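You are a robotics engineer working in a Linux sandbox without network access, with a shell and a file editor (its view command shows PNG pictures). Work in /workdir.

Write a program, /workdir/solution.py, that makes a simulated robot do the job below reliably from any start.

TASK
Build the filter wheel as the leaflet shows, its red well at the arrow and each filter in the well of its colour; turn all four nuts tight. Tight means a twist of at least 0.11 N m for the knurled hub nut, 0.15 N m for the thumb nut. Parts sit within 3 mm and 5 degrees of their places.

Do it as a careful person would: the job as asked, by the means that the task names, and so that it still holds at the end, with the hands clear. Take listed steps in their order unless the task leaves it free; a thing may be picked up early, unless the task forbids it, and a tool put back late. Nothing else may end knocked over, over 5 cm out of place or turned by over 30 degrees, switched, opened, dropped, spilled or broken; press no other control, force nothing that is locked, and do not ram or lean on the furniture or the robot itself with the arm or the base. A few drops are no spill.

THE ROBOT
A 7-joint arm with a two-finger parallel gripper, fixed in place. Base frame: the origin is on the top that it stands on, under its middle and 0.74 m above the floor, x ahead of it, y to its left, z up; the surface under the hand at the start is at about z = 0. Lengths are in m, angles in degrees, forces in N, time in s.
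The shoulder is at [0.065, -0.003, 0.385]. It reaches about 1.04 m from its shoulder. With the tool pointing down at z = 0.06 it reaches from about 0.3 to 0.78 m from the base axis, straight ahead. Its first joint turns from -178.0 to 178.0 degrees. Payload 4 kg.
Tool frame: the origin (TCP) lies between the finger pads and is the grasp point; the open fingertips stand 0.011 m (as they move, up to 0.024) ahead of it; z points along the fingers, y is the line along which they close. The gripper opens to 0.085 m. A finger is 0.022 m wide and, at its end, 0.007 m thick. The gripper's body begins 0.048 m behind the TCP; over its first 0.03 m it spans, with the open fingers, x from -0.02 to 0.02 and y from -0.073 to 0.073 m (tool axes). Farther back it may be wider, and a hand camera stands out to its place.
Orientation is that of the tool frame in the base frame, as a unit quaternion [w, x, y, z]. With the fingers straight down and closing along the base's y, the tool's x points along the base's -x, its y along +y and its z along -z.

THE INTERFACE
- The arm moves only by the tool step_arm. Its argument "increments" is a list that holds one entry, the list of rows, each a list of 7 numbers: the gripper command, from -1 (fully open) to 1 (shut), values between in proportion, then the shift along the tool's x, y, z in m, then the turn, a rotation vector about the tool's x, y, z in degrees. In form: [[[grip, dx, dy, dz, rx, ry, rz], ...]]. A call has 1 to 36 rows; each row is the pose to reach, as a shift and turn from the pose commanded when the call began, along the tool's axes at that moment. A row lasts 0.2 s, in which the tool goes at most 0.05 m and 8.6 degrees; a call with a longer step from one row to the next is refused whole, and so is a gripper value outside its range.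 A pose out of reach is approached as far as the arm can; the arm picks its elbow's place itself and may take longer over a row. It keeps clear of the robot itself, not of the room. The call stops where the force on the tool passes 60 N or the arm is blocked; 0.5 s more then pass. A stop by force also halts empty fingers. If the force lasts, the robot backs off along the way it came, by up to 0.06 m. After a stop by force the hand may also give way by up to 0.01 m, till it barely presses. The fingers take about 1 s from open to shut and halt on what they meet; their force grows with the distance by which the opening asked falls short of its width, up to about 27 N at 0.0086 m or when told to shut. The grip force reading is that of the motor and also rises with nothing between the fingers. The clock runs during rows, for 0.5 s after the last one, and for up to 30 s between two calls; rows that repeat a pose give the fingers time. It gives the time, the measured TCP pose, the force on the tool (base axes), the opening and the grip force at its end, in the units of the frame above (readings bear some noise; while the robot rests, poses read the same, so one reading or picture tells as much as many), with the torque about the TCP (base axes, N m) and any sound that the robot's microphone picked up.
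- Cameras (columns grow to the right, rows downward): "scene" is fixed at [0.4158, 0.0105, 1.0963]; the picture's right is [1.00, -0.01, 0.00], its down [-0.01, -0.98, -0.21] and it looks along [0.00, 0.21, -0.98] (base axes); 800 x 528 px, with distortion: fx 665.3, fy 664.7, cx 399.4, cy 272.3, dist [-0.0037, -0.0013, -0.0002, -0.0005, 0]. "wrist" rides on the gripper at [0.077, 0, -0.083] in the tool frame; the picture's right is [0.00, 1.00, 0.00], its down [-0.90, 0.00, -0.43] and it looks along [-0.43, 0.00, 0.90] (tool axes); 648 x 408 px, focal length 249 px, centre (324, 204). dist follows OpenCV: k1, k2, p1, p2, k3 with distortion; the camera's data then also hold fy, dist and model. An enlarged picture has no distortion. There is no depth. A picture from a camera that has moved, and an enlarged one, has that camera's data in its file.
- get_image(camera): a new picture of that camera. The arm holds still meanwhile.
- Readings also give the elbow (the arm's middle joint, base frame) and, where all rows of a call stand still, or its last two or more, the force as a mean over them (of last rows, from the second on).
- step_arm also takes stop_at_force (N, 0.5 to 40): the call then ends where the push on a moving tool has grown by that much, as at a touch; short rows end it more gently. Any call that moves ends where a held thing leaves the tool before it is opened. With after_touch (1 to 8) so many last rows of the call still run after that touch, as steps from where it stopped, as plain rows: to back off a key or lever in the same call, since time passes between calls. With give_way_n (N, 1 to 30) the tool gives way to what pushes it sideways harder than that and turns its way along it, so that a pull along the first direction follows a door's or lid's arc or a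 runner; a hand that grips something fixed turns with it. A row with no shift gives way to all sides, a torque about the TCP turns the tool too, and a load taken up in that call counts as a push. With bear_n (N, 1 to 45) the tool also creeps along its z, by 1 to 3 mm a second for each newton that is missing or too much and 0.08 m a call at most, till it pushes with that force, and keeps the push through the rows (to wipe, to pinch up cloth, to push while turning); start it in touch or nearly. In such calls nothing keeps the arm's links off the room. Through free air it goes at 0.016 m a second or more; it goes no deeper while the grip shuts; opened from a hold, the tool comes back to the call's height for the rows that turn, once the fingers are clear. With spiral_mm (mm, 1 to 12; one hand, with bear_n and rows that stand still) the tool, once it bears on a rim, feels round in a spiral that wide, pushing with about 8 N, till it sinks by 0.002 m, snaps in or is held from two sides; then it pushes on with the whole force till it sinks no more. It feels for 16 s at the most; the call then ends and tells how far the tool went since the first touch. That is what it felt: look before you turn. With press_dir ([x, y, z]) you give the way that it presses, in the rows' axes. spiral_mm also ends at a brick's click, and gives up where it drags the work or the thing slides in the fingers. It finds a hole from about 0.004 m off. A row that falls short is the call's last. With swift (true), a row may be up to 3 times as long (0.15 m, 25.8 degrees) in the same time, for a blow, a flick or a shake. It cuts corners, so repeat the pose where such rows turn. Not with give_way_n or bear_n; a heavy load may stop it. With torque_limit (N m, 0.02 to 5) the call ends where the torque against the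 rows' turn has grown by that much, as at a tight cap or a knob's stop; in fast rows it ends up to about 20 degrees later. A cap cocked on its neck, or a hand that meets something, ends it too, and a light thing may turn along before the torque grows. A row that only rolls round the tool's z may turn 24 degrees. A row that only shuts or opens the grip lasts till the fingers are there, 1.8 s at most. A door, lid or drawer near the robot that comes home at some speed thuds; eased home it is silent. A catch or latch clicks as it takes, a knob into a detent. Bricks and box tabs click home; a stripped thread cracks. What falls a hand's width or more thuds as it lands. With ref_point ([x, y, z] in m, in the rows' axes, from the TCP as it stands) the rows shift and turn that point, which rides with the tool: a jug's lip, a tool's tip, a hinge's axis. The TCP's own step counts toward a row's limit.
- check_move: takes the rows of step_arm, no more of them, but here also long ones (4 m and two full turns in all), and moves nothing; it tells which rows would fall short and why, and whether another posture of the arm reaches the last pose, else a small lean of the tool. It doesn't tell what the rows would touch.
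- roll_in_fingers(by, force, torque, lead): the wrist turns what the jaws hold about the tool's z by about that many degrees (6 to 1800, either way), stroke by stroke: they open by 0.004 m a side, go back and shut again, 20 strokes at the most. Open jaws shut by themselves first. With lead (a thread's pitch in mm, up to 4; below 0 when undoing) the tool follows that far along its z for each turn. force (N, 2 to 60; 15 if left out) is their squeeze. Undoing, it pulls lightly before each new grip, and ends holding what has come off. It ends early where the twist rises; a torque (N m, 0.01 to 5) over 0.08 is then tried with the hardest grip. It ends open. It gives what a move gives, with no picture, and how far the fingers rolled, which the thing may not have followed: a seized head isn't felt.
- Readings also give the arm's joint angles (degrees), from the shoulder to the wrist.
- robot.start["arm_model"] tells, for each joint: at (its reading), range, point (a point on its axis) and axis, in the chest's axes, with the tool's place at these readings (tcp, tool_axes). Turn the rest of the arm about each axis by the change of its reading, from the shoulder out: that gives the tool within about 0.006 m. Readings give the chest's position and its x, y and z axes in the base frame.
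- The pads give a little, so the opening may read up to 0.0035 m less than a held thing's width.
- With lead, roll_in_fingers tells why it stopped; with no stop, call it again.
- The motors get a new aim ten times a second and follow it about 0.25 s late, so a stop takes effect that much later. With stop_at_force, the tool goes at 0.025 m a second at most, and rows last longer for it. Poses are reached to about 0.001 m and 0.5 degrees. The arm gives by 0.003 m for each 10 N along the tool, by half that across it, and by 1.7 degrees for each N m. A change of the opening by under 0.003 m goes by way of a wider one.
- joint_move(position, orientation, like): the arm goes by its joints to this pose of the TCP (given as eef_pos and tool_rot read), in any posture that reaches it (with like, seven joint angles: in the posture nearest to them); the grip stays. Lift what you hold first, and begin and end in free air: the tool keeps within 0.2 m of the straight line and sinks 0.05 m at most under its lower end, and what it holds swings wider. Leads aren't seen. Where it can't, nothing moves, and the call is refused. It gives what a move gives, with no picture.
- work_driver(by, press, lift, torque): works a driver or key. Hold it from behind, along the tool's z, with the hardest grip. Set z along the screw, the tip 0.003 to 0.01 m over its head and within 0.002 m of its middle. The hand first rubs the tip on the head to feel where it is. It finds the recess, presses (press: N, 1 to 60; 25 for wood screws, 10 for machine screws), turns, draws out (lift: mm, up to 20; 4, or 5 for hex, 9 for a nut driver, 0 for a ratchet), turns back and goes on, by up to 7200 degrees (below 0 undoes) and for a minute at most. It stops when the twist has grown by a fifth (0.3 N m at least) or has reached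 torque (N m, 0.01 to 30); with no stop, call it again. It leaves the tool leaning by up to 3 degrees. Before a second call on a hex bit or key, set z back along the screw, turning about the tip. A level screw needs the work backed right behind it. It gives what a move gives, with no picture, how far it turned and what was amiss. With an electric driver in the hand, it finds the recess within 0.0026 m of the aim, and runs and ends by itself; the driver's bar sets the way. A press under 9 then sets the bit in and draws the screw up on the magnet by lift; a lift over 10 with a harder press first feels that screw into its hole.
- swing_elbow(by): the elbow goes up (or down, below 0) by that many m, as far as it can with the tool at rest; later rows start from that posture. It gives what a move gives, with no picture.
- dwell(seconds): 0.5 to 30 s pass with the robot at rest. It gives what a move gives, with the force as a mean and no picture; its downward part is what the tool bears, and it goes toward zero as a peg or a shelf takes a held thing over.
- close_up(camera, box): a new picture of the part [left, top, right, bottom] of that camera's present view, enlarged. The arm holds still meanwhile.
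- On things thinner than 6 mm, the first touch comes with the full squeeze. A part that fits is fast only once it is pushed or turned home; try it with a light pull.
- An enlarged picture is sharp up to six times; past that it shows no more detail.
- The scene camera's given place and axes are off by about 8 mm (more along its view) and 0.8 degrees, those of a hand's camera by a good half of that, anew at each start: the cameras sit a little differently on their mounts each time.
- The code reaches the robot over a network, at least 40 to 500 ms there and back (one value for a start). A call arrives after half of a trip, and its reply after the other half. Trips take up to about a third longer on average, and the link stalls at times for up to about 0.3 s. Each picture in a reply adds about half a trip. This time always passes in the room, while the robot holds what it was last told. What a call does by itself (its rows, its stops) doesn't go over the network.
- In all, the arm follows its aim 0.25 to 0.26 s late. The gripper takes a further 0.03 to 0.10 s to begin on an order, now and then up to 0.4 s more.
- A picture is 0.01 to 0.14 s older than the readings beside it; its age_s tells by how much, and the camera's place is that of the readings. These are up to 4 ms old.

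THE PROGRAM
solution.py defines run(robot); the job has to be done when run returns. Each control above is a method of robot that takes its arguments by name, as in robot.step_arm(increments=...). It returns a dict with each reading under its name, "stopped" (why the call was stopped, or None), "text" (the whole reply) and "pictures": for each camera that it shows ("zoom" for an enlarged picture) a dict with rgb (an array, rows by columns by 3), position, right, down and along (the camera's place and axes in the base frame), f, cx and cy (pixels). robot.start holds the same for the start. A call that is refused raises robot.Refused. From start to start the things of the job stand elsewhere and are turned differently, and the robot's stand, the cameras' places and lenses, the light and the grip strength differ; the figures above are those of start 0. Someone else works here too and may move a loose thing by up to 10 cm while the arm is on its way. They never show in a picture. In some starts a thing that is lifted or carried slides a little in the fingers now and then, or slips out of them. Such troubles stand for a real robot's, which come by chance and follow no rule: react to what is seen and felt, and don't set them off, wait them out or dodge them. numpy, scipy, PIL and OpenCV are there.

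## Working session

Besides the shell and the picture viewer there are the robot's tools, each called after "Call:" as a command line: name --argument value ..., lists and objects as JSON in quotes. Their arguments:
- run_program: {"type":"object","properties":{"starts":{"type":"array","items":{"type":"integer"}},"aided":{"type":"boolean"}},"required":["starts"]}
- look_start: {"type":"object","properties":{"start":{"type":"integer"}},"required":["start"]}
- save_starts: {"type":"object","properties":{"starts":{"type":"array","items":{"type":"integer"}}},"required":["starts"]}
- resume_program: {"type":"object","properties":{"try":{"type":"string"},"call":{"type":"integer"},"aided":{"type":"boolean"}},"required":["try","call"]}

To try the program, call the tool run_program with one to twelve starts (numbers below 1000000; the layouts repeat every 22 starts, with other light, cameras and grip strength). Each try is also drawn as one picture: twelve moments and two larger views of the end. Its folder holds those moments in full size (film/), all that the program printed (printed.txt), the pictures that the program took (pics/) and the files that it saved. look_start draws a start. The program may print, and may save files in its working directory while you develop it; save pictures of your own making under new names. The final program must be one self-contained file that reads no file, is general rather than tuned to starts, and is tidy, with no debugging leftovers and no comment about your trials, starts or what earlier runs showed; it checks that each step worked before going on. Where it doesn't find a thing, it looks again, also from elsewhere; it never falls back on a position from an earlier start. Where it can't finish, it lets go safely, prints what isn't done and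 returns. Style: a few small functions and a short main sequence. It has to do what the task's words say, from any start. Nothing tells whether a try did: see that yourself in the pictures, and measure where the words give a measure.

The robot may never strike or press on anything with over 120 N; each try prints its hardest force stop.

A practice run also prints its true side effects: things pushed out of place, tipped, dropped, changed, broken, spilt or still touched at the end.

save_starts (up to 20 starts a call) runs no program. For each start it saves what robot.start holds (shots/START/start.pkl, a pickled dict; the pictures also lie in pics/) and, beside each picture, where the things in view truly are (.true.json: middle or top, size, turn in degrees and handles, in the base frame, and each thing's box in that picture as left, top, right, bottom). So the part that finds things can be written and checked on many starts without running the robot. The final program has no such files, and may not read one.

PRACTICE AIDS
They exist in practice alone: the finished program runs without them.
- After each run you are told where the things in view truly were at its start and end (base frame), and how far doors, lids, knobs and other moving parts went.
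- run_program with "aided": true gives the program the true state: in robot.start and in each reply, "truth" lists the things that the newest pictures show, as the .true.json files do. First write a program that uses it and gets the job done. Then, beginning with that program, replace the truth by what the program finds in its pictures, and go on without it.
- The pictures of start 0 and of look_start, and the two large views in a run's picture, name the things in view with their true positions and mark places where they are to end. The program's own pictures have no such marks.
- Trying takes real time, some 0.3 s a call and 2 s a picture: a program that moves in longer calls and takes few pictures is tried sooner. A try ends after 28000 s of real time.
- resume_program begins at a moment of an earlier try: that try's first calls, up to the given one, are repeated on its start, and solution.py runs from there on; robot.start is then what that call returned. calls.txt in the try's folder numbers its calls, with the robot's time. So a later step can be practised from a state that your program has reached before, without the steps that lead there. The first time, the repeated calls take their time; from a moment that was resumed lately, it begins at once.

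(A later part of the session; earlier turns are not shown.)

```bash
cd /workdir && cat src/c_arm.py src/d_table.py
```

```text
# ------------------------------------------------------------------ the arm

SHOULDER = np.array([0.06, 0, 0.385])
WRIST_BACK = 0.3095
CAMERA = np.array([0.0769, 0, -0.083])
CAMERA_PITCH = 25.5
FULL_OPENING = 0.0853
WIDE_VIEW = (133, 0, 515, 240)
BASE_VIEW = (70, 0, 578, 320)


class Setback(Exception):
    """A step that didn't work this time."""


class Unfinished(Exception):
    """A step that can't be done."""


@dataclass(frozen=True, eq=False)
class Pose:
    """A tool pose: the camera's side faces the heading, and a tilt leans the fingers that way."""
    point: np.ndarray
    heading: float
    tilt: float = 0.0

    @property
    def axes(self):
        c, s = np.cos(np.radians(self.tilt)), np.sin(np.radians(self.tilt))
        return turned([[c, 0, s], [0, -1, 0], [s, 0, -c]], self.heading).T

    @property
    def polar(self):
        """Radius and azimuth about the first joint, height, the wrist's turn from straight out, tilt."""
        azimuth = bearing(self.point - SHOULDER)
        return np.array([apart(self.point, SHOULDER), azimuth, self.point[2], wrap(self.heading - azimuth), self.tilt])

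    @staticmethod
    def from_polar(radius, azimuth, height, turn, tilt):
        return Pose(SHOULDER * [1, 1, 0] + radius * unit(azimuth) + UP * height, azimuth + turn, tilt)

    @staticmethod
    def from_axes(point, axes):
        return Pose(point, bearing(axes[:, 0]), np.degrees(np.arcsin(axes[2, 0])))

    def shifted(self, by):
        return Pose(self.point + by, self.heading, self.tilt)

    def at_height(self, z):
        return self.shifted(UP * (z - self.point[2]))

    def in_reach(self):
        stretch = np.linalg.norm(self.point - WRIST_BACK * self.axes[:, 2] - SHOULDER)
        return 0.25 < stretch < 0.728 and abs(self.polar[3]) < 160


def path(polars, step):
    """Poses from the first polar pose through the others, at most one step apart."""
    poses = []
    for a, b in zip(polars, polars[1:]):
        d = b - a
        length = np.linalg.norm([d[0], np.radians(d[1]) * max(a[0], b[0]), d[2]])
        count = int(np.ceil(max(length / step, np.hypot(d[1] + d[3], d[4]) / 7.5, 0.1)))
        poses += [Pose.from_polar(*(a + d * k / count)) for k in range(1, count + 1)]
    return poses


def above(pose, height):
    """Where the tool comes from and goes to: straight up, or back along the fingers where they lean inward."""
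    return pose.shifted(height * (UP if pose.tilt > -2 else -pose.axes[:, 2]))


def tip_ahead(opening):
    """How far the fingertips stand ahead of the TCP at this opening."""
    return np.sqrt(0.0575 ** 2 - (0.037 - (FULL_OPENING - opening) / 2) ** 2) - 0.033


def hand_points(opening):
    """Points on the outside of the fingers, the gripper, its camera and the wrist, in the tool frame."""
    half, tip = opening / 2 / MM, tip_ahead(opening) / MM
    sections = [(11, half, tip), (11, half + 7, tip), (11, half + 9, tip - 15), (12, half + 13, tip - 30),
                (16, half + 22, tip - 40), (20, half + 30, tip - 50), (20, 68, -60), (20, 68, -90)]
    fingers = [(k * x, side * y, z) for x, y, z in sections for k in (-1, -0.5, 0, 0.5, 1) for side in (-1, 1)]
    boxes = [(x, side * y, z) for x, y, z in [(-57, 17, -80), (-57, 17, -118), (65, 15, -76), (92, 15, -76),
                                              (99, 15, -105), (78, 48, -128), (78, 48, -168)] for side in (-1, 0, 1)]
    body = [ring(UP * z, radius, 12)[0] for z, radius in [(-80, 40), (-130, 40), (-200, 45), (-260, 55), (-320, 60)]]
    return np.concatenate([fingers, boxes, *body]) * MM


@dataclass(eq=False)
class Held:
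    """A part in the fingers, described as it will stand when it is put down."""
    thing: Thing
    offset: np.ndarray      # of its foot, in the tool frame
    yaw: float              # from the tool's heading
    tilt: float             # of the tool
    width: float
    mark: Sighting = None   # how the hand camera saw it as it was gripped

    def pose_for(self, foot, heading):
        """The tool pose that has the part's foot at this point."""
        pose = Pose(foot, heading, self.tilt)
        return pose.shifted(-pose.axes @ self.offset)

    def outline(self):
        if self.thing.kind == 'cover':
            rim = polygon(COVER_CORNERS, 12)[0]
        else:
            rim = ring(np.zeros(3), footprint(self.thing)[0], 16)[0]
        points = np.concatenate([rim, rim / 2, rim + UP * 4 * MM])
        return self.offset + turned(points, self.yaw) @ Pose(UP, 0, self.tilt).axes


class Arm:
    """The robot's controls, in a frame whose z is zero on the table."""

    def __init__(self, robot):
        self.robot = robot
        self.opening, self.held = FULL_OPENING, None
        self.level, self.mount, self.scene_shift = 0.0, np.zeros(6), np.zeros(3)
        self.note(robot.start)

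    def note(self, reply, aim=None):
        """Takes in a reply. Each move misses its aim by a little and the next counts from the aim, so that is kept too."""
        self.reply, self.width = reply, reply['width']
        self.axes = Rotation.from_quat(np.roll(reply['tool_rot'], -1)).as_matrix()
        self.pose = Pose.from_axes(np.array(reply['eef_pos']) - UP * self.level, self.axes)
        if aim is None or reply['stopped'] or np.linalg.norm(aim.point - self.pose.point) > 4 * MM:
            self.aim, self.aim_axes = self.pose, self.axes
        else:
            miss = Rotation.from_matrix(aim.axes.T @ self.axes).as_rotvec()
            self.aim_axes = aim.axes @ Rotation.from_rotvec(miss / 4).as_matrix()
            self.aim = Pose.from_axes(aim.point + (self.pose.point - aim.point) / 4, self.aim_axes)
        self.polar = self.aim.polar
        roll = reply['joint angles'][4] + reply['joint angles'][6]
        self.polar[3] = roll + wrap(self.polar[3] - roll)
        return reply

    def order(self, control, **arguments):
        try:
            return getattr(self.robot, control)(**arguments)
        except self.robot.Refused as refusal:
            raise Setback(f'the robot refused: {refusal}') from None

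    def shape(self):
        """Points on the hand and on what it holds, in the tool frame."""
        hand = hand_points(max(self.width, self.opening))
        return np.concatenate([hand, self.held.outline()]) if self.held else hand

    def foot(self):
        """Where the middle of the held part's underside is."""
        return self.pose.point + self.axes @ self.held.offset

    def rows(self, poses):
        grip = float(np.clip(1 - 2 * self.opening / FULL_OPENING, -1, 1))
        return [[[grip, *map(float, (pose.point - self.aim.point) @ self.aim_axes),
                  *map(float, Rotation.from_matrix(self.aim_axes.T @ pose.axes).as_rotvec(degrees=True))] for pose in poses]]

    def steps(self, waypoints, step=0.04):
        return path([self.polar] + [pose.polar for pose in waypoints], step)

    def play(self, poses, **options):
        """Runs through the poses, less than half a turn to a call. Gives the reason for a stop, or None."""
        while poses:
            count = next((i for i, pose in enumerate(poses[:36]) if np.trace(self.aim_axes.T @ pose.axes) < -0.85), 36)
            part, poses = poses[:max(count, 1)], poses[max(count, 1):]
            if self.note(self.order('step_arm', increments=self.rows(part), **options), part[-1])['stopped']:
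                return self.reply['stopped']
        return None

    def follow(self, poses):
        stopped = self.play(poses + poses[-1:])
        if stopped or np.linalg.norm(self.pose.point - poses[-1].point) > 6 * MM:
            raise Setback(f'a move ended short ({stopped})')

    def move(self, *waypoints, step=0.04):
        """A move through free air."""
        self.follow(self.steps(waypoints, step))

    def withdraw(self, height):
        """Backs off to this height, then unwinds the wrist if it is near the end of its range."""
        top = above(self.aim, max(height - self.aim.point[2], 0)).polar
        top[3] = self.polar[3] + wrap(top[3] - self.polar[3])
        self.follow(path([self.polar, top, np.r_[top[:3], np.clip(top[3], -150, 150), top[4]]], 0.02))

    def feel(self, pose, force, step=2 * MM):
        """Moves slowly toward a pose and stops at a touch. Tells whether it touched."""
        stopped = self.play(self.steps([pose], step), stop_at_force=force)
        if stopped and 'force' not in stopped:
            raise Setback(stopped)
        return stopped is not None

    def work_in(self):
        """Bears down on a rim and feels round for the hole."""
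        self.note(self.order('step_arm', increments=self.rows([self.aim] * 3), bear_n=10, spiral_mm=4))
        log('  spiral', self.reply['stopped'])

    def set_fingers(self, opening):
        self.opening = opening
        grip = self.rows([self.aim])[0][0][0]
        self.note(self.order('step_arm', increments=[[[grip, 0, 0, 0, 0, 0, 0]] * 2]), self.aim)

    def can_follow(self, waypoints):
        poses = self.steps(waypoints)
        picks = np.unique(np.linspace(0, len(poses) - 1, 30).round().astype(int))
        return 'every row is in reach' in self.order('check_move', increments=self.rows([poses[i] for i in picks]))['text']

    def wrist_picture(self, box=WIDE_VIEW):
        raw = self.order('close_up', camera='wrist', box=[int(round(edge)) for edge in box])['pictures']['zoom']
        return Picture(raw, self.pose.point + self.axes @ CAMERA, self.mount)

    def wrist_zoom(self, point, half):
        """An enlarged picture of what lies within half of a point."""
        c, s = np.cos(np.radians(CAMERA_PITCH)), np.sin(np.radians(CAMERA_PITCH))
        axes = np.array([[0, -c, -s], [1, 0, 0], [0, -s, c]])
        local = ((point - self.pose.point) @ self.axes - CAMERA) @ axes - self.mount[:3]
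        size = np.clip(249 * half / local[2], 34, 204) * np.array([324 / 204, 1])
        middle = np.clip(249 * local[:2] / local[2] + [324, 204], size, [648, 408] - size)
        return self.wrist_picture([*(middle - size), *(middle + size)])

    def scene_picture(self, box=(0, 0, 800, 528)):
        raw = self.order('close_up', camera='scene', box=list(box))['pictures']['zoom']
        return Picture(raw, raw['position'] + self.scene_shift)


# ------------------------------------------------------------------ the table: what is where, and ways round it

ABOVE_POSTS = 0.088


def solid(point, radius, height, half=(0, 0), yaw=0):
    """An upright block with round corners that stands on the table."""
    return [point[0], point[1], yaw, half[0], half[1], radius, height]


def solids_of(thing):
    radius, height = footprint(thing)
    found = [solid(thing.pose, radius, thing.floor + height)]
    if thing.kind == 'cover':
        middle, small = placed(np.array([COVER_MIDDLE, SENSOR]), thing.pose)
        found += [solid(small, 16.4 * MM, 13.4 * MM), solid(middle, 0, COVER_PLATE, COVER_HALF, thing.pose[2])]
    return found


def within(point, pose, middle, half):
    """Whether a point is over a rectangle that is given in the frame of a pose."""
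    return np.all(np.abs(turned((point - pose) * [1, 1, 0], -pose[2]) - middle)[:2] < half)


class Table:
    """What is known of the work place."""

    def __init__(self):
        self.base = self.leaflet = None
        self.things = []    # the loose parts
        self.fitted = []    # the tops of the parts on the base, in its frame

    def floor(self, point):
        """The height of what a small part would rest on at this point."""
        covers = self.candidates('cover', None)[:1]
        return COVER_PLATE * any(within(point, cover.pose, COVER_MIDDLE, COVER_HALF) for cover in covers)

    def in_work_area(self, point):
        return within(point, np.r_[self.base[:2], self.leaflet[2]], 0, [0.42, 0.28])

    def solids(self, without=None):
        """All obstacles but the leaflet. Of the thing left out, only a cover's small ring counts."""
        found = [solid([0.008, 0.05], 0, 0.1, (0.11, 0.172)), solid(SHOULDER, 0.05, 0.45), solid([-0.03, 0.16], 0.04, 1),
                 solid(placed(BASE_MIDDLE, self.base), 0, BASE_TOP, BASE_HALF + MM, self.base[2]),
                 solid(self.base, 64 * MM, 72 * MM)] + [solid(post, 12 * MM, 72 * MM) for post in placed(POSTS, self.base)]
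        for thing in self.things:
            found += solids_of(thing)[1:2] if thing is without else solids_of(thing)
        return np.array(found)

    def room(self, points, solids):
        """The least distance from these points to an obstacle."""
        points = points.reshape(-1, 3)
        offset = points[:, None, :2] - solids[:, :2]
        local = np.stack([(offset * unit(solids[:, 2] + turn)[:, :2]).sum(-1) for turn in (0, 90)], -1)
        excess = np.abs(local) - solids[:, 3:5]
        beside = np.linalg.norm(np.maximum(excess, 0), axis=-1) + np.minimum(excess.max(-1), 0) - solids[:, 5]
        x, y, z = turned(points - self.leaflet * [1, 1, 0], -self.leaflet[2]).T
        lean = np.radians(BOARD_LEAN)
        board = np.max([np.abs(x) - BOARD_WIDTH / 2, z * np.sin(lean) - y * np.cos(lean), z - 0.26], 0) - 0.01
        return min(np.maximum(beside, points[:, 2:] - solids[:, 6]).min(), board.min(), (0.19 - y).min())

    def room_for(self, poses, shape, without=None):
        """The same for a shape that rides with the tool, through these poses."""
        points = np.array([pose.point + shape @ pose.axes.T for pose in poses])
        return self.room(points, self.solids(without)) if points[..., 2].min() > 0 else -1.0

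    def is_loose(self, picture, thing):
        """False for what only looks like a loose part: a drawing on the leaflet or a part of the model."""
        top = picture.project(thing.foot + UP * footprint(thing)[1])
        return not (within(thing.pose, self.base, BASE_MIDDLE, BASE_HALF) or behind_board(picture, self.leaflet, thing.pose)
                    or any(apart(picture.on_level(top, point[2]), placed(point, self.base)) < 0.012 for point in self.fitted))

    def update(self, found):
        """Takes new sightings in the place of older ones at the same spots, unless these were much clearer."""
        def clash(old, new):
            return apart(old.pose, new.pose) < (0.025 if old.kind == new.kind else 0.015)

        found = [new for new in distinct(found) if not any(
            clash(old, new) and old.score > new.score + 0.15 and old.kind != new.kind for old in self.things)]
        self.things = found + [old for old in self.things if not any(clash(old, new) for new in found)]
        return found

    def candidates(self, kind, colour):
        return sorted((thing for thing in self.things if thing.kind == kind and colour in (None, thing.colour)),
                      key=lambda thing: -thing.score)


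def route(arm, table, goal):
    """Waypoints to a goal in free air: straight if that is clear, else higher or nearer to the robot."""
    shape = arm.shape()
    here, there = arm.polar, goal.polar
    options = [[goal]]
    for height in (max(here[2], there[2]), ABOVE_POSTS + 0.05, 0.2, 0.32):
        options.append([arm.aim.at_height(height), goal.at_height(height), goal])
        for radius in (0.45, 0.33):
            inner = [Pose.from_polar(radius, end[1], height, np.clip(end[3], -150, 150), 0) for end in (here, there)]
            options += [inner + [goal], [arm.aim.at_height(height)] + inner + [goal.at_height(height), goal]]
    wanted = min(0.012, table.room_for([arm.pose, goal], shape) - 2 * MM)
    for waypoints in options:
        poses = arm.steps(waypoints, 0.015)
        turning_back = next((i for i, pose in enumerate(poses) if pose.in_reach()), 0)
        if all(pose.in_reach() for pose in poses[turning_back:]) and table.room_for(poses, shape) > wanted:
            return waypoints
    return None


def travel(arm, table, goal):
    waypoints = route(arm, table, goal)
    if waypoints is None:
        raise Setback('no clear way there')
    arm.move(*waypoints)


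def first_possible(arm, table, plans):
    """Of (cost, poses) pairs, the cheapest whose poses the arm can get to and run through; and the way there."""
    for _, poses in sorted(plans, key=lambda plan: plan[0])[:40]:
        waypoints = route(arm, table, poses[0])
        if waypoints and arm.can_follow(waypoints + poses[1:]):
            return poses, waypoints
    raise Setback('the arm finds no way to get there')


def viewpoint(point, heading, tilt, distance, off_centre=12):
    """The tool pose that has a point this far from the camera, a little above the picture's middle."""
    sight = Pose(point, heading, tilt - CAMERA_PITCH + off_centre).axes[:, 2]
    return Pose(point - distance * sight - Pose(point, heading, tilt).axes @ CAMERA, heading, tilt)


def aim_camera(arm, table, point, distance, heading=None):
    """Brings the hand camera over a point, with the tool as upright and as near to this heading as it can be."""
    azimuth, shape, plans = bearing(point - SHOULDER), hand_points(FULL_OPENING), []
    for turn in range(-150, 151, 30):
        for tilt in (0, -12, 12, -24, 24, -36, 36, 48):
            for extra in (0, 0.05):
                pose = viewpoint(point, azimuth + turn, tilt, distance + extra)
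                if pose.point[2] > 0.07 and pose.in_reach() and table.room_for([pose], shape) > 0.02:
                    swing = abs(turn - wrap((azimuth if heading is None else heading) - azimuth))
                    plans.append((abs(tilt) + swing / 10 + extra * 200, [pose]))
    if not arm.held:
        arm.opening = FULL_OPENING
    arm.move(*first_possible(arm, table, plans)[1])


def park(arm, azimuth):
    """Draws the hand up and in, and swings it to this azimuth."""
    here = arm.polar
    arm.move(Pose.from_polar(min(here[0], 0.6), here[1], max(here[2], 0.22), np.clip(here[3], -150, 150), here[4]),
             Pose.from_polar(0.36, here[1], 0.3, np.clip(here[3], -150, 150), 0), Pose.from_polar(0.36, azimuth, 0.3, 0, 0))


def loose_parts(table, picture, middle, half, sought):
    """The upright parts in a square of the table; and the sought kind however it lies, unless it stands in the middle."""
    things = distinct(thing for thing in find_parts(picture, middle, half) if table.is_loose(picture, thing))
    clear = [thing for thing in things if thing.score > 0.55]
    if sought and KINDS[sought.kind].leans and not any(apart(thing.pose, middle) < 0.03 for thing in clear):
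        guesses = [Thing(sought.kind, spot, sought.colour, 0, 90, table.floor(spot))
                   for spot in likely_spots(picture, middle, half, colours_of(sought))]
        guesses = [guess for guess in guesses if table.is_loose(picture, guess)
                   and all(apart(guess.pose, thing.pose) > footprint(thing)[0] + 5 * MM for thing in clear)]
        things += [thing for thing in (resting_pose(picture, guess) for guess in guesses[:4]) if thing.score > 0.45]
    return things


def survey(arm, table, sought=None):
    """Looks for loose parts with the scene camera, tile by tile."""
    tiles = [(left, top, left + 300, top + 198) for top in (0, 165, 330) for left in (0, 250, 500)]
    table.update([thing for tile in tiles for thing in loose_parts(table, arm.scene_picture(tile), table.base, 0.68, sought)])


def glance(arm, table, point, half, sought):
    """Looks for loose parts round a point with the hand camera."""
    return table.update(loose_parts(table, arm.wrist_picture(), point, half, sought))


def get_bearings(arm, table):
    """Finds the base and the leaflet, and calibrates both cameras on the base."""
    for azimuth in (-85, -45, -120):
        park(arm, azimuth)
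        overview = arm.scene_picture()
        rough = find_base(overview, SHOULDER + [0.3, 0.1, 0], 0.7)
        if rough is not None:
            leaflet, score = find_leaflet(overview, rough)
            if score > 0.5:
                break
    else:
        raise Setback('the base or the leaflet is not in sight')
    table.base, table.leaflet = rough, leaflet
    survey(arm, table)
    azimuth, pictures = bearing(rough - SHOULDER), []
    for turn, tilt, distance, aside in ((0, 0, 0.33, 0), (0, 28, 0.27, 0), (-120, 0, 0.25, 0.04), (-40, 0, 0.22, -0.04),
                                        (110, 0, 0.23, 0.04), (0, -20, 0.27, 0)):
        pose = viewpoint(table.base * [1, 1, 0] + aside * unit(azimuth + turn + 90), azimuth + turn, tilt, distance, 8)
        if pose.in_reach() and route(arm, table, pose):
            travel(arm, table, pose)
            pictures.append(arm.wrist_picture(BASE_VIEW))
            if len(pictures) == 1:
                seen = find_base(pictures[0], table.base, 0.3)
                if seen is None:
                    raise Setback('the hand camera does not see the base')
                table.base = seen
    arm.mount, table.base, arm.level, agreement = calibrate(pictures, table.base)
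    arm.note(arm.reply)
    log('calibration', arm.mount * 1e3, table.base, arm.level, agreement, len(pictures))
    if agreement < 0.7:
        raise Setback('the views of the base disagree')
    arm.scene_shift = (table.base - rough) * [1, 1, 0]
    table.leaflet = leaflet + arm.scene_shift
    for thing in table.things:
        thing.pose = thing.pose + arm.scene_shift
```

```bash
cd /workdir && cat src/e_task.py src/z_debug.py tumble.py build.sh ed.py
```

```text
# ------------------------------------------------------------------ picking up and setting down

SPARE_OPENING = 10 * MM
TILTS = (0, -8, 10, -16, 20, -24, 30, -30, -36, -42, 40, 48, 54)


def grip_width(thing, heading):
    """A lying part is gripped by its round side, or by its ends."""
    by_ends = thing.lean % 180 and abs(np.sin(np.radians(heading - thing.pose[2]))) > 0.7
    return (KINDS[thing.kind].height + 1 if by_ends else KINDS[thing.kind].grip[0]) * MM


def righting(thing, heading, tilt):
    """The change of tilt that takes a part so gripped to its next rest on the way to upright; 0 if there is none."""
    if thing.lean == 180:
        turn = 90 if tilt < 0 else -90
    else:
        turn = thing.lean * round(np.cos(np.radians(heading - thing.pose[2])))
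    return turn if min(TILTS) <= tilt + turn <= max(TILTS) else 0


def grasp_pose(thing, heading, tilt):
    """The tool pose whose pads meet the part's sides, with the fingertips just clear of what lies below."""
    sine, cosine, along = np.sin(np.radians(tilt)), np.cos(np.radians(tilt)), Pose(UP, heading, tilt).axes[:, 2]
    if thing.lean % 180:
        depth = (thing.middle[2] - thing.floor - 1.5 * MM - 11 * MM * abs(sine)) / cosine
        tips = thing.middle + min(depth, 5 * MM) * along
    else:
        clear = 1.3 if thing.lean else 3 if tilt and thing.kind == 'cell' else KINDS[thing.kind].grip[1]
        tips = thing.foot + MM * (clear * UP + 11 * (abs(sine) * UP + sine * cosine * unit(heading)))
    return Pose(tips - tip_ahead(grip_width(thing, heading)) * along, heading, tilt)


def grasp_room(table, thing, pose):
    """The room in mm that the open hand has on its way down to a grip."""
    sweep = [above(pose, height) for height in (0.06, 0.04, 0.02, 0.01, 0)]
    if not all(step.in_reach() for step in sweep):
        return -np.inf
    return table.room_for(sweep, hand_points(grip_width(thing, pose.heading) + SPARE_OPENING), thing) / MM


def grasp_plans(table, thing, tried):
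    """Ways to grip a part, with their costs.

    Best is one with room to spare and not tried before: upright for an upright part, else one that can right it.
    """
    azimuth, plans = bearing(thing.pose - SHOULDER), []
    for tilt in TILTS:
        if thing.lean % 180:
            turns = wrap(thing.pose[2] - azimuth + np.arange(4) * 90)
        else:
            turns = span(0, 150 if tilt == 0 else 120 if thing.lean else 60, 10)
        for turn in turns:
            pose = grasp_pose(thing, azimuth + turn, tilt)
            final_turn = wrap(pose.heading - thing.pose[2] + table.base[2] - bearing(table.base - SHOULDER))
            room = grasp_room(table, thing, pose)
            if room < -2 or thing.kind in KEYED and not tilt and abs(final_turn) > 140:
                continue
            change = righting(thing, pose.heading, tilt)
            if change:
                cost = abs(tilt + change / 2 - 9) + 5 * (tilt > 0) - 60
            else:
                cost = 30 * (tilt != 0) + abs(tilt) / 2
            repeats = sum(abs(wrap(2 * (pose.heading - heading))) < 50 for heading in tried)
            plans.append((cost + abs(turn) / 30 + 15 * repeats - 8 * min(room, 3) - min(room, 12), [above(pose, 0.06), pose]))
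    return plans


def enlarged(arm, kind, foot):
    half = 0.075 if kind in KEYED else (KINDS[kind].radius + 10) * MM
    return arm.wrist_zoom(foot + UP * KINDS[kind].height * MM, half)


def inspect(arm, kind, foot, yaw, sideways=3.2):
    """Takes an enlarged picture of a part, and compares it with the place where it should be."""
    seen = sight(enlarged(arm, kind, foot), kind, foot, yaw, sideways)
    log('  sight', kind, np.array([seen.ahead, seen.aside, seen.turn, seen.pitch]), seen.score)
    return seen


def measure(arm, table, thing):
    """Corrects a part's pose from an enlarged picture. Tells whether that shows the part."""
    thing.floor = table.floor(thing.pose) if thing.kind != 'cover' else 0
    picture = enlarged(arm, thing.kind, thing.foot)
    if KINDS[thing.kind].leans:
        rest = resting_pose(picture, thing)
        thing.pose, thing.lean = rest.pose, rest.lean
        if rest.lean:
            return rest.score > 0.4
    seen = sight(picture, thing.kind, thing.foot, thing.pose[2])
    log('  sight', thing.kind, np.array([seen.ahead, seen.aside, seen.turn, seen.pitch]), seen.score)
    thing.pose = thing.pose + seen.change
    return seen.score > 0.3


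def confirm(arm, table, guess):
    """Looks at a sighting from close by. Gives the part with its exact pose, or None if it isn't there."""
    plans = grasp_plans(table, guess, ())
    heading = min(plans, key=lambda plan: plan[0])[1][1].heading if plans else None
    try:
        aim_camera(arm, table, guess.foot + UP * footprint(guess)[1], 0.23 if guess.kind in KEYED else 0.19, heading)
    finally:
        table.things.remove(guess)
    for thing in sorted(glance(arm, table, guess.pose, 0.16, guess), key=lambda thing: apart(thing.pose, guess.pose)):
        if thing.kind == guess.kind and colours_of(thing) == colours_of(guess) and apart(thing.pose, guess.pose) < 0.03:
            if measure(arm, table, thing):
                log('located', thing.kind, thing.colour, (guess.pose - thing.pose) * [1e3, 1e3, 1], thing.pose * [1e3, 1e3, 1], thing.score, 'lean', thing.lean, 'floor', thing.floor, true_state(arm, thing))
                return thing
            table.things.remove(thing)
    log('NOT THERE', guess)
    return None


def looks(arm, table, sought):
    """Ever wider searches, one after each yield: round the hand, by the scene camera, then patch by patch."""
    yield
    below, azimuth = arm.pose.point * [1, 1, 0], bearing(table.base - SHOULDER)
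    rows = ((0.3, (35, 70, 0, -35)), (0.14, (-20, 40)), (0.55, (-35, -12, 10, 35, 55)), (0.78, (10, -5, -25)))
    patches = [Pose.from_polar(radius, azimuth + side, 0, 0, 0).point for radius, sides in rows for side in sides]
    for patch in [below, None] + patches + [None]:
        log('SEARCH', patch)
        try:
            if patch is None:
                park(arm, -85)
                survey(arm, table, sought)
            else:
                aim_camera(arm, table, patch, 0.34)
                glance(arm, table, patch, 0.24, sought)
        except Setback:
            continue
        yield


def locate(arm, table, sought):
    """Finds a loose part and measures its pose from close by."""
    for _ in looks(arm, table, sought):
        for _ in range(4):
            for guess in table.candidates(sought.kind, sought.colour)[:1]:
                try:
                    thing = confirm(arm, table, guess)
                except Setback as trouble:
                    log('CANNOT LOOK', guess, trouble)
                    continue
                if thing:
                    return thing
    raise Unfinished('it is nowhere to be found')


def inspect_held(arm):
    return inspect(arm, arm.held.thing.kind, arm.foot(), arm.pose.heading + arm.held.yaw, 0.8)


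def still_held(arm):
    return abs(arm.width - arm.held.width) < 3 * MM


def holding(arm, thing, tilt):
    """Describes the part that the fingers have just closed on."""
    heading = arm.pose.heading
    turn = righting(thing, heading, tilt)
    righted = replace(thing, lean=thing.lean - abs(turn))
    offset = (thing.middle - arm.pose.point) @ arm.axes * [1, 0, 1]
    offset -= (righted.middle - righted.foot) @ Pose(UP, 0, tilt + turn).axes
    yaw = 180 * (turn < 0) if turn else thing.pose[2] - heading
    return Held(righted, offset, yaw, tilt + turn, grip_width(thing, heading) - MM)


def pick(arm, table, thing, tried):
    """Grips a part and lifts it."""
    arm.opening = KINDS[thing.kind].grip[0] * MM + SPARE_OPENING
    (start, pose), waypoints = first_possible(arm, table, grasp_plans(table, thing, tried))
    arm.opening = grip_width(thing, pose.heading) + SPARE_OPENING
    arm.move(*waypoints, above(pose, 0.03 if thing.lean else footprint(thing)[1] + (10 - KINDS[thing.kind].grip[1]) * MM))
    if not (thing.lean or inspect(arm, thing.kind, thing.foot, thing.pose[2]).agrees(2.5)):
        raise Setback('it is no longer where it was seen')
    tried.append(pose.heading)
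    if arm.feel(pose, 5, 4 * MM) and arm.pose.point[2] > pose.point[2] + 2 * MM:
        raise Setback('the fingers met something')
    if np.linalg.norm(arm.pose.point - pose.point) > 1.2 * MM:
        arm.move(pose)
    arm.set_fingers(0)
    arm.held = holding(arm, thing, pose.tilt)
    log('picked', pose.polar, 'err', (arm.pose.point - pose.point) * 1e3, 'width', arm.width, 'to', arm.held.tilt, arm.held.thing.lean)
    arm.held.mark = None if thing.lean else inspect_held(arm)
    if not (still_held(arm) and (thing.lean or arm.held.mark.agrees(4))):
        arm.held = None
        raise Setback('the fingers missed it')
    tried.pop()
    table.things.remove(thing)
    arm.move(start)


def can_right(table, thing):
    """Whether the hand has room for a grip that takes a tumbled part nearer to upright."""
    return any(righting(thing, heading, tilt) and grasp_room(table, thing, grasp_pose(thing, heading, tilt)) > 6
               for heading, tilt in ((thing.pose[2], -36), (thing.pose[2] + 180, 54)))


def free_spots(table, wanted, radius):
    """Spots for a part of this radius that the upright tool reaches, with their costs: roomy and near is best."""
    spots = [Pose.from_polar(distance, azimuth, 0, 0, 0).point for distance in np.arange(0.33, 0.7, 0.03)
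             for azimuth in span(bearing(table.base - SHOULDER), 80, 4)]
    solids = table.solids()
    rooms = [(table.room(spot, solids) - radius, spot) for spot in spots if table.in_work_area(spot)]
    return sorted(((apart(spot, wanted) - 12 * min(room, 0.025), spot) for room, spot in rooms if room > 4 * MM),
                  key=lambda pair: pair[0])


def set_down(arm, table):
    """Puts the held part on a free spot where it is handy for the next grip, and lets go."""
    held, shape, plans = arm.held, arm.shape(), []
    wanted = (arm.foot() + table.base) / 2 if held.tilt > 0 and not held.thing.lean else arm.foot()
    lift = MM - min((shape - held.offset) @ Pose(UP, 0, held.tilt).axes[2])
    for cost, spot in free_spots(table, wanted, max(footprint(held.thing)[0], 0.015)):
        for turn in (0, -30, 30) if held.mark else span(0, 120, 30):
            pose = held.pose_for(spot + UP * lift, bearing(spot - SHOULDER) + turn)
            after = replace(held.thing, pose=spot + UP * (pose.heading + held.yaw), floor=0)
            if pose.in_reach() and above(pose, 0.05).in_reach():
                room = table.room_for([pose], shape)
                if room > 4 * MM and (not after.lean or can_right(table, after)):
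                    plans.append((cost - 12 * min(room, 0.025) + abs(turn) / 1000, [above(pose, 0.05), pose]))
        if len(plans) > 60:
            break
    (start, pose), waypoints = first_possible(arm, table, plans)
    arm.move(*waypoints, above(pose, 0.015))
    touched = arm.feel(pose.shifted(-8 * MM * UP), 4, 1.5 * MM)
    log('set down', pose.polar, touched, arm.foot(), 'lift', lift)
    let_go(arm, table)
    arm.move(start)


def let_go(arm, table):
    """Opens the fingers, and notes that the part is now loose below them."""
    held, pose = arm.held, np.r_[arm.foot()[:2], arm.pose.heading + arm.held.yaw]
    table.things.append(replace(held.thing, pose=pose, score=1.2, floor=0))
    arm.held = None
    arm.set_fingers(held.width + SPARE_OPENING)


def fetch(arm, table, step, tried):
    """Gets a part upright into the upright hand; a tumbled or far one takes several grips."""
    for _ in range(6):
        pick(arm, table, locate(arm, table, step), tried)
        if arm.held.mark and arm.held.tilt == 0:
            return
        set_down(arm, table)
    raise Setback('no upright grip')


# ------------------------------------------------------------------ building

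@dataclass(frozen=True, eq=False)
class Step:
    """One part's way into the model, in the base's frame."""
    kind: str
    place: np.ndarray
    entry: float            # the height of its foot where it meets the post or the well
    stop: float             # where it comes to rest by itself
    seat: float             # where it is in the end
    colour: str = None
    torque: float = 0.0     # N m, for a nut

    @property
    def name(self):
        return f'{self.colour} {self.kind}' if self.colour else self.kind


def leaflet_steps():
    spindle, spindle_top, post_top = np.zeros(3), 69.3 * MM, 68 * MM
    return [Step('bush', spindle, spindle_top, BASE_TOP, BASE_TOP),
            Step('wheel', spindle, spindle_top, WHEEL_SEAT, WHEEL_SEAT),
            *(Step('cell', well_place(colour), 37.5 * MM, 31 * MM, 31 * MM, colour) for colour in CELL_COLOURS),
            Step('disc', spindle, spindle_top, 46 * MM, 46 * MM),
            Step('hub nut', spindle, spindle_top, 65.5 * MM, 59.5 * MM, torque=0.18),
            *(Step('spacer', post, post_top, BASE_TOP, BASE_TOP) for post in POSTS),
            Step('cover', spindle, 71.5 * MM, 53.4 * MM, 53.4 * MM),
            *(Step('thumb nut', post, post_top, 64 * MM, 57.5 * MM, torque=0.22) for post in POSTS)]


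def placing_heading(arm, table, step):
    """A keyed part sets the heading; else the fingers close round the wheel, clear of the neighbours."""
    azimuth = bearing(placed(step.place, table.base) - SHOULDER)
    if step.kind in KEYED:
        return table.base[2] - arm.held.yaw
    if step.kind in ('cell', 'spacer'):
        outward = table.base[2] + bearing(step.place)
        return outward if abs(wrap(outward - azimuth)) < 90 else outward + 180
    return azimuth


def measure_base(arm, table, heading):
    """Looks at the base from over its spindle and updates its pose. Gives the picture."""
    for height in (0.15, 0.24, 0.3):
        travel(arm, table, Pose(table.base * [1, 1, 0] + UP * height, heading))
        picture = arm.wrist_picture(BASE_VIEW)
        pose = refine_base(picture, table.base)
        if pose is None:
            rough = find_base(picture, table.base, 0.3, table.base[2])
            pose = None if rough is None else refine_base(picture, rough)
        if pose is not None:
            moved, table.base = apart(pose, table.base), pose
            if moved < 0.01:
                return picture
    raise Setback('the base is not where it was')


def wheel_turn(picture, table):
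    """By how much the mounted wheel's red well is off the arrow."""
    wells = joined(ring(well_place(colour) + UP * (WHEEL_SEAT + 9.3 * MM), 19.3 * MM) for colour in WELL_ANGLES)
    pose, _ = best_of(lambda poses: picture.edge_score(*edges_at(wells, poses)),
                      [table.base[0]], [table.base[1]], span(table.base[2], 12, 0.25))
    log('  wheel', pose[2] - table.base[2], _)
    return pose[2] - table.base[2]


def check_grip(arm):
    """Makes sure that the part sits in the fingers as it was gripped, and notes its exact yaw."""
    if not still_held(arm):
        raise Setback('it slipped out of the fingers')
    seen, mark = inspect_held(arm), arm.held.mark
    if not seen.agrees(5) or abs(seen.ahead - mark.ahead) > 1.0 or abs(seen.pitch - mark.pitch) > 2.5:
        raise Setback('it slid in the fingers')
    arm.held.yaw += seen.turn


def lower_onto(arm, step):
    """Lowers the held part by feel till it rests. Tells whether that is as deep as it should go.

    The loose wheel tips under a cell, so a cell is lowered to its depth and not pressed home.
    """
    lowest = step.stop - (0.8 if step.kind == 'cell' else 4) * MM
    legs = ((max(step.entry - 6 * MM, lowest), 5, MM), (step.stop + 4 * MM, 7, 3 * MM), (lowest, 5, MM))
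    for attempt in range(3):
        if attempt:
            arm.work_in()
        touched = any(arm.feel(arm.aim.shifted(UP * (height - arm.foot()[2])), force, pace)
                      for height, force, pace in legs if arm.foot()[2] > height + MM)
        log('  touch', touched, (arm.foot()[2] - step.stop) * 1e3, arm.reply['contact_force'])
        if not still_held(arm):
            raise Setback('it slipped out of the fingers')
        if arm.foot()[2] < step.stop + (1.6 if step.torque else 2.5) * MM:
            return touched or step.kind == 'cell' or arm.reply['contact_force'][2] > 4
    return False


def tighten(arm, step):
    """Runs a nut down its thread till the twist has risen to the step's torque."""
    rolled = 0
    for _ in range(6):
        reply = arm.note(arm.order('roll_in_fingers', by=1800, torque=step.torque, lead=1.0))
        rolled += reply['fingers rolled']
        log('  roll', reply['fingers rolled'], reply['stopped'], arm.pose.point, arm.polar[3], reply.get('sound'))
        if reply['stopped']:
            break
    if 'torque asked' not in (reply['stopped'] or '') or rolled < 0.6 * 360 * (step.stop - step.seat) / MM:
        raise Unfinished('the nut did not run down and come tight')


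def is_seated(arm, table, step):
    """Whether the hand camera shows the part in its place, from where it is or from a second side."""
    foot = placed(step.place, table.base) + UP * step.seat
    if inspect(arm, step.kind, foot, table.base[2]).agrees(3):
        return True
    measure_base(arm, table, arm.polar[1] - np.copysign(60, arm.polar[3]))
    foot = placed(step.place, table.base) + UP * step.seat
    aim_camera(arm, table, foot, 0.22, arm.pose.heading)
    return inspect(arm, step.kind, foot, table.base[2]).agrees(3.5)


def put_in(arm, table, step):
    """Takes the held part to its place, seats it and lets go."""
    for _ in range(2):
        picture = measure_base(arm, table, placing_heading(arm, table, step))
        place = placed(turned(step.place, wheel_turn(picture, table)) if step.kind == 'cell' else step.place, table.base)
        arm.move(arm.held.pose_for(place + UP * ABOVE_POSTS, placing_heading(arm, table, step)))
        check_grip(arm)
        arm.move(arm.held.pose_for(place + UP * (step.entry + 4 * MM), placing_heading(arm, table, step)))
        log('  over', (arm.foot() - place)[:2] * 1e3, wrap(arm.pose.heading - placing_heading(arm, table, step)))
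        if lower_onto(arm, step):
            break
        arm.withdraw(0.14)
    else:
        raise Setback('it does not go in')
    arm.held = None
    if step.torque:
        tighten(arm, step)
        if DEBUG:
            test_torque(arm, step)
    arm.set_fingers((KINDS[step.kind].grip[0] + 6) * MM)
    arm.withdraw(0.14)


def true_wheel(arm, table):
    """Turns the mounted wheel by its hub till its red well is at the arrow."""
    heading = bearing(table.base - SHOULDER)
    arm.opening = KINDS['wheel'].grip[0] * MM + 7 * MM
    for _ in range(3):
        off = wheel_turn(measure_base(arm, table, heading), table)
        if abs(off) < 1.6:
            return
        pose = grasp_pose(Thing('wheel', table.base, 'black', 1), heading, 0).shifted(UP * WHEEL_SEAT)
        arm.move(above(pose, 0.04))
        if not arm.feel(pose, 5, 3 * MM):
            arm.set_fingers(0)
            arm.move(Pose(arm.aim.point, arm.aim.heading - off))
            arm.set_fingers(KINDS['wheel'].grip[0] * MM + 7 * MM)
        arm.withdraw(0.14)


def recover(arm, table):
    """Brings the hand back up into free air, empty."""
    if arm.held:
        arm.set_fingers(0)
        if not still_held(arm):
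            let_go(arm, table)
    elif arm.pose.point[2] < 0.1:
        arm.set_fingers(max(arm.width + 6 * MM, arm.opening))
    if arm.pose.point[2] < 0.1 or abs(arm.polar[3]) > 160:
        arm.withdraw(0.12)
    if arm.held:
        set_down(arm, table)


def carry_out(arm, table, step):
    tried = []
    for _ in range(12):
        try:
            recover(arm, table)
            if step.kind == 'disc':
                true_wheel(arm, table)
            fetch(arm, table, step, tried)
            put_in(arm, table, step)
            if is_seated(arm, table, step):
                table.fitted.append(step.place + UP * (step.seat + KINDS[step.kind].height * MM))
                log('DONE', step.name, arm.reply['t'], clock())
                return
            print(f'{step.name}: not in its place')
        except Setback as trouble:
            print(f'{step.name}: {trouble}', arm.reply['t'], arm.pose.point, arm.width)
            if DEBUG:
                arm.scene_picture()
                arm.wrist_picture((0, 0, 648, 408))
    raise Unfinished('it failed again and again')


def run(robot):
    arm, table, steps = Arm(robot), Table(), leaflet_steps()
    try:
        get_bearings(arm, table)
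        while steps:
            carry_out(arm, table, steps[0])
            steps.pop(0)
        print('The filter wheel is built.')
    except (Setback, Unfinished) as trouble:
        print(f'Stopped at the {steps[0].name}: {trouble}. Not done:', ', '.join(step.name for step in steps))
    recover(arm, table)
    if DEBUG:
        wheel_turn(measure_base(arm, table, arm.polar[1]), table)
    park(arm, -20)



import time
np.set_printoptions(precision=3, suppress=True, linewidth=200)
DEBUG = True
_t0 = time.time()
_count = [0, 0]


def clock():
    return f'real {time.time() - _t0:.0f} cpu {time.process_time():.0f}'


def log(*a):
    with open('log.txt', 'a') as f:
        print(f'[{_count[0]}/{_count[1] - 1}]', *[round(float(x), 4) if isinstance(x, (float, np.floating)) else x for x in a], file=f)


_print = print


def print(*a, **k):
    if 'file' not in k:
        log('>>>', *a)
    _print(*a, **k)


_order = Arm.order


def _counted(self, control, **arguments):
    _count[0] += 1
    _count[1] += control == 'close_up'
    reply = _order(self, control, **arguments)
    for text in reply['text'].split('\n'):
        if any(word in text for word in ('sound', 'thud', 'click', 'crack')):
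            log('  HEARD', text[:160])
    if control != 'roll_in_fingers' and reply.get('stopped') and 'asked' not in reply['stopped']:
        log('  STOP', reply['stopped'][:200], reply['width'])
    return reply


Arm.order = _counted


def test_torque(arm, step):
    grip = 1 - 2 * arm.width / FULL_OPENING
    arm.note(arm.order('step_arm', increments=[[[grip, 0, 0, 0, 0, 0, -20 * k] for k in (1, 2, 3, 3)]]))
    arm.set_fingers(0)
    r = arm.note(arm.order('step_arm', increments=[[[1, 0, 0, 0, 0, 0, 0.7 * k] for k in range(1, 21)]], torque_limit=step.torque - 0.02))
    log('  TORQUE', step.torque - 0.02, r['stopped'])


def true_state(arm, thing):
    truth = arm.reply.get('truth') or []
    near = sorted(truth, key=lambda t: apart(t['centre'], thing.pose))[:1]
    return ''.join(f"TRUE {t['name']} {t['centre']} tilt {t['tilt']} yaw {t['yaw']}" for t in near)


def run(robot):
    arm, table = Arm(robot), Table()
    get_bearings(arm, table)
    rng = np.random.default_rng(int(abs(table.base[0]) * 1e6) % 100000)
    steps = leaflet_steps()
    pool = [steps[i] for i in (0, 9, 10, 14, 5, int(rng.choice([2, 3, 4, 6, 7])))]
    for step in [pool[i] for i in rng.permutation(len(pool))][:4] + [steps[14]]:
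        log('=====', step.name)
        try:
            dropped = 0
            for _ in range(8):
                try:
                    recover(arm, table)
                    fetch(arm, table, step, [])
                    if dropped:
                        log('RECOVERED', step.name, arm.reply['t'])
                        set_down(arm, table)
                        break
                    tilt = float(rng.choice([54, 54, 48, -36, 20]))
                    h = arm.held
                    spot = free_spots(table, arm.foot() * 0.6 + table.base * 0.4, 0.04)[0][1]
                    plans = [(abs(turn), [Pose(spot + UP * (0.06 if tilt > 30 else 0.085), bearing(spot - SHOULDER) + turn, tilt)]) for turn in rng.permutation(np.arange(-90, 91, 30))[:4]]
                    plans = [(rng.random(), p) for _, p in plans if p[0].in_reach()]
                    arm.move(*first_possible(arm, table, plans)[1])
                    log('DROP', step.name, arm.pose.polar)
                    let_go(arm, table)
                    dropped = 1
                    arm.withdraw(0.12)
                except Setback as trouble:
                    print(f'{step.name}: {trouble}', arm.reply['t'], arm.pose.point, arm.width)
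                    arm.scene_picture()
                    arm.wrist_picture((0, 0, 648, 408))
        except Unfinished as trouble:
            print(step.name, trouble)
    recover(arm, table)
    park(arm, -85)
cd /workdir; cat src/[a-e]_*.py src/z_debug.py > solution.py; python3 -m py_compile solution.py
def sub(path, old, new, count=1):
    s=open(path).read()
    assert s.count(old)>=1, (path, old[:60])
    assert count!=1 or s.count(old)==1, (path, old[:60], s.count(old))
    open(path,'w').write(s.replace(old,new))
def between(path, start, end, new):
    s=open(path).read()
    i=s.index(start); j=s.index(end,i) if end else len(s)
    open(path,'w').write(s[:i]+new+s[j:])
A,B,C,D,E,Z=[f'/workdir/src/{n}.py' for n in 'a_model b_vision c_arm d_table e_task z_debug'.split()]
```

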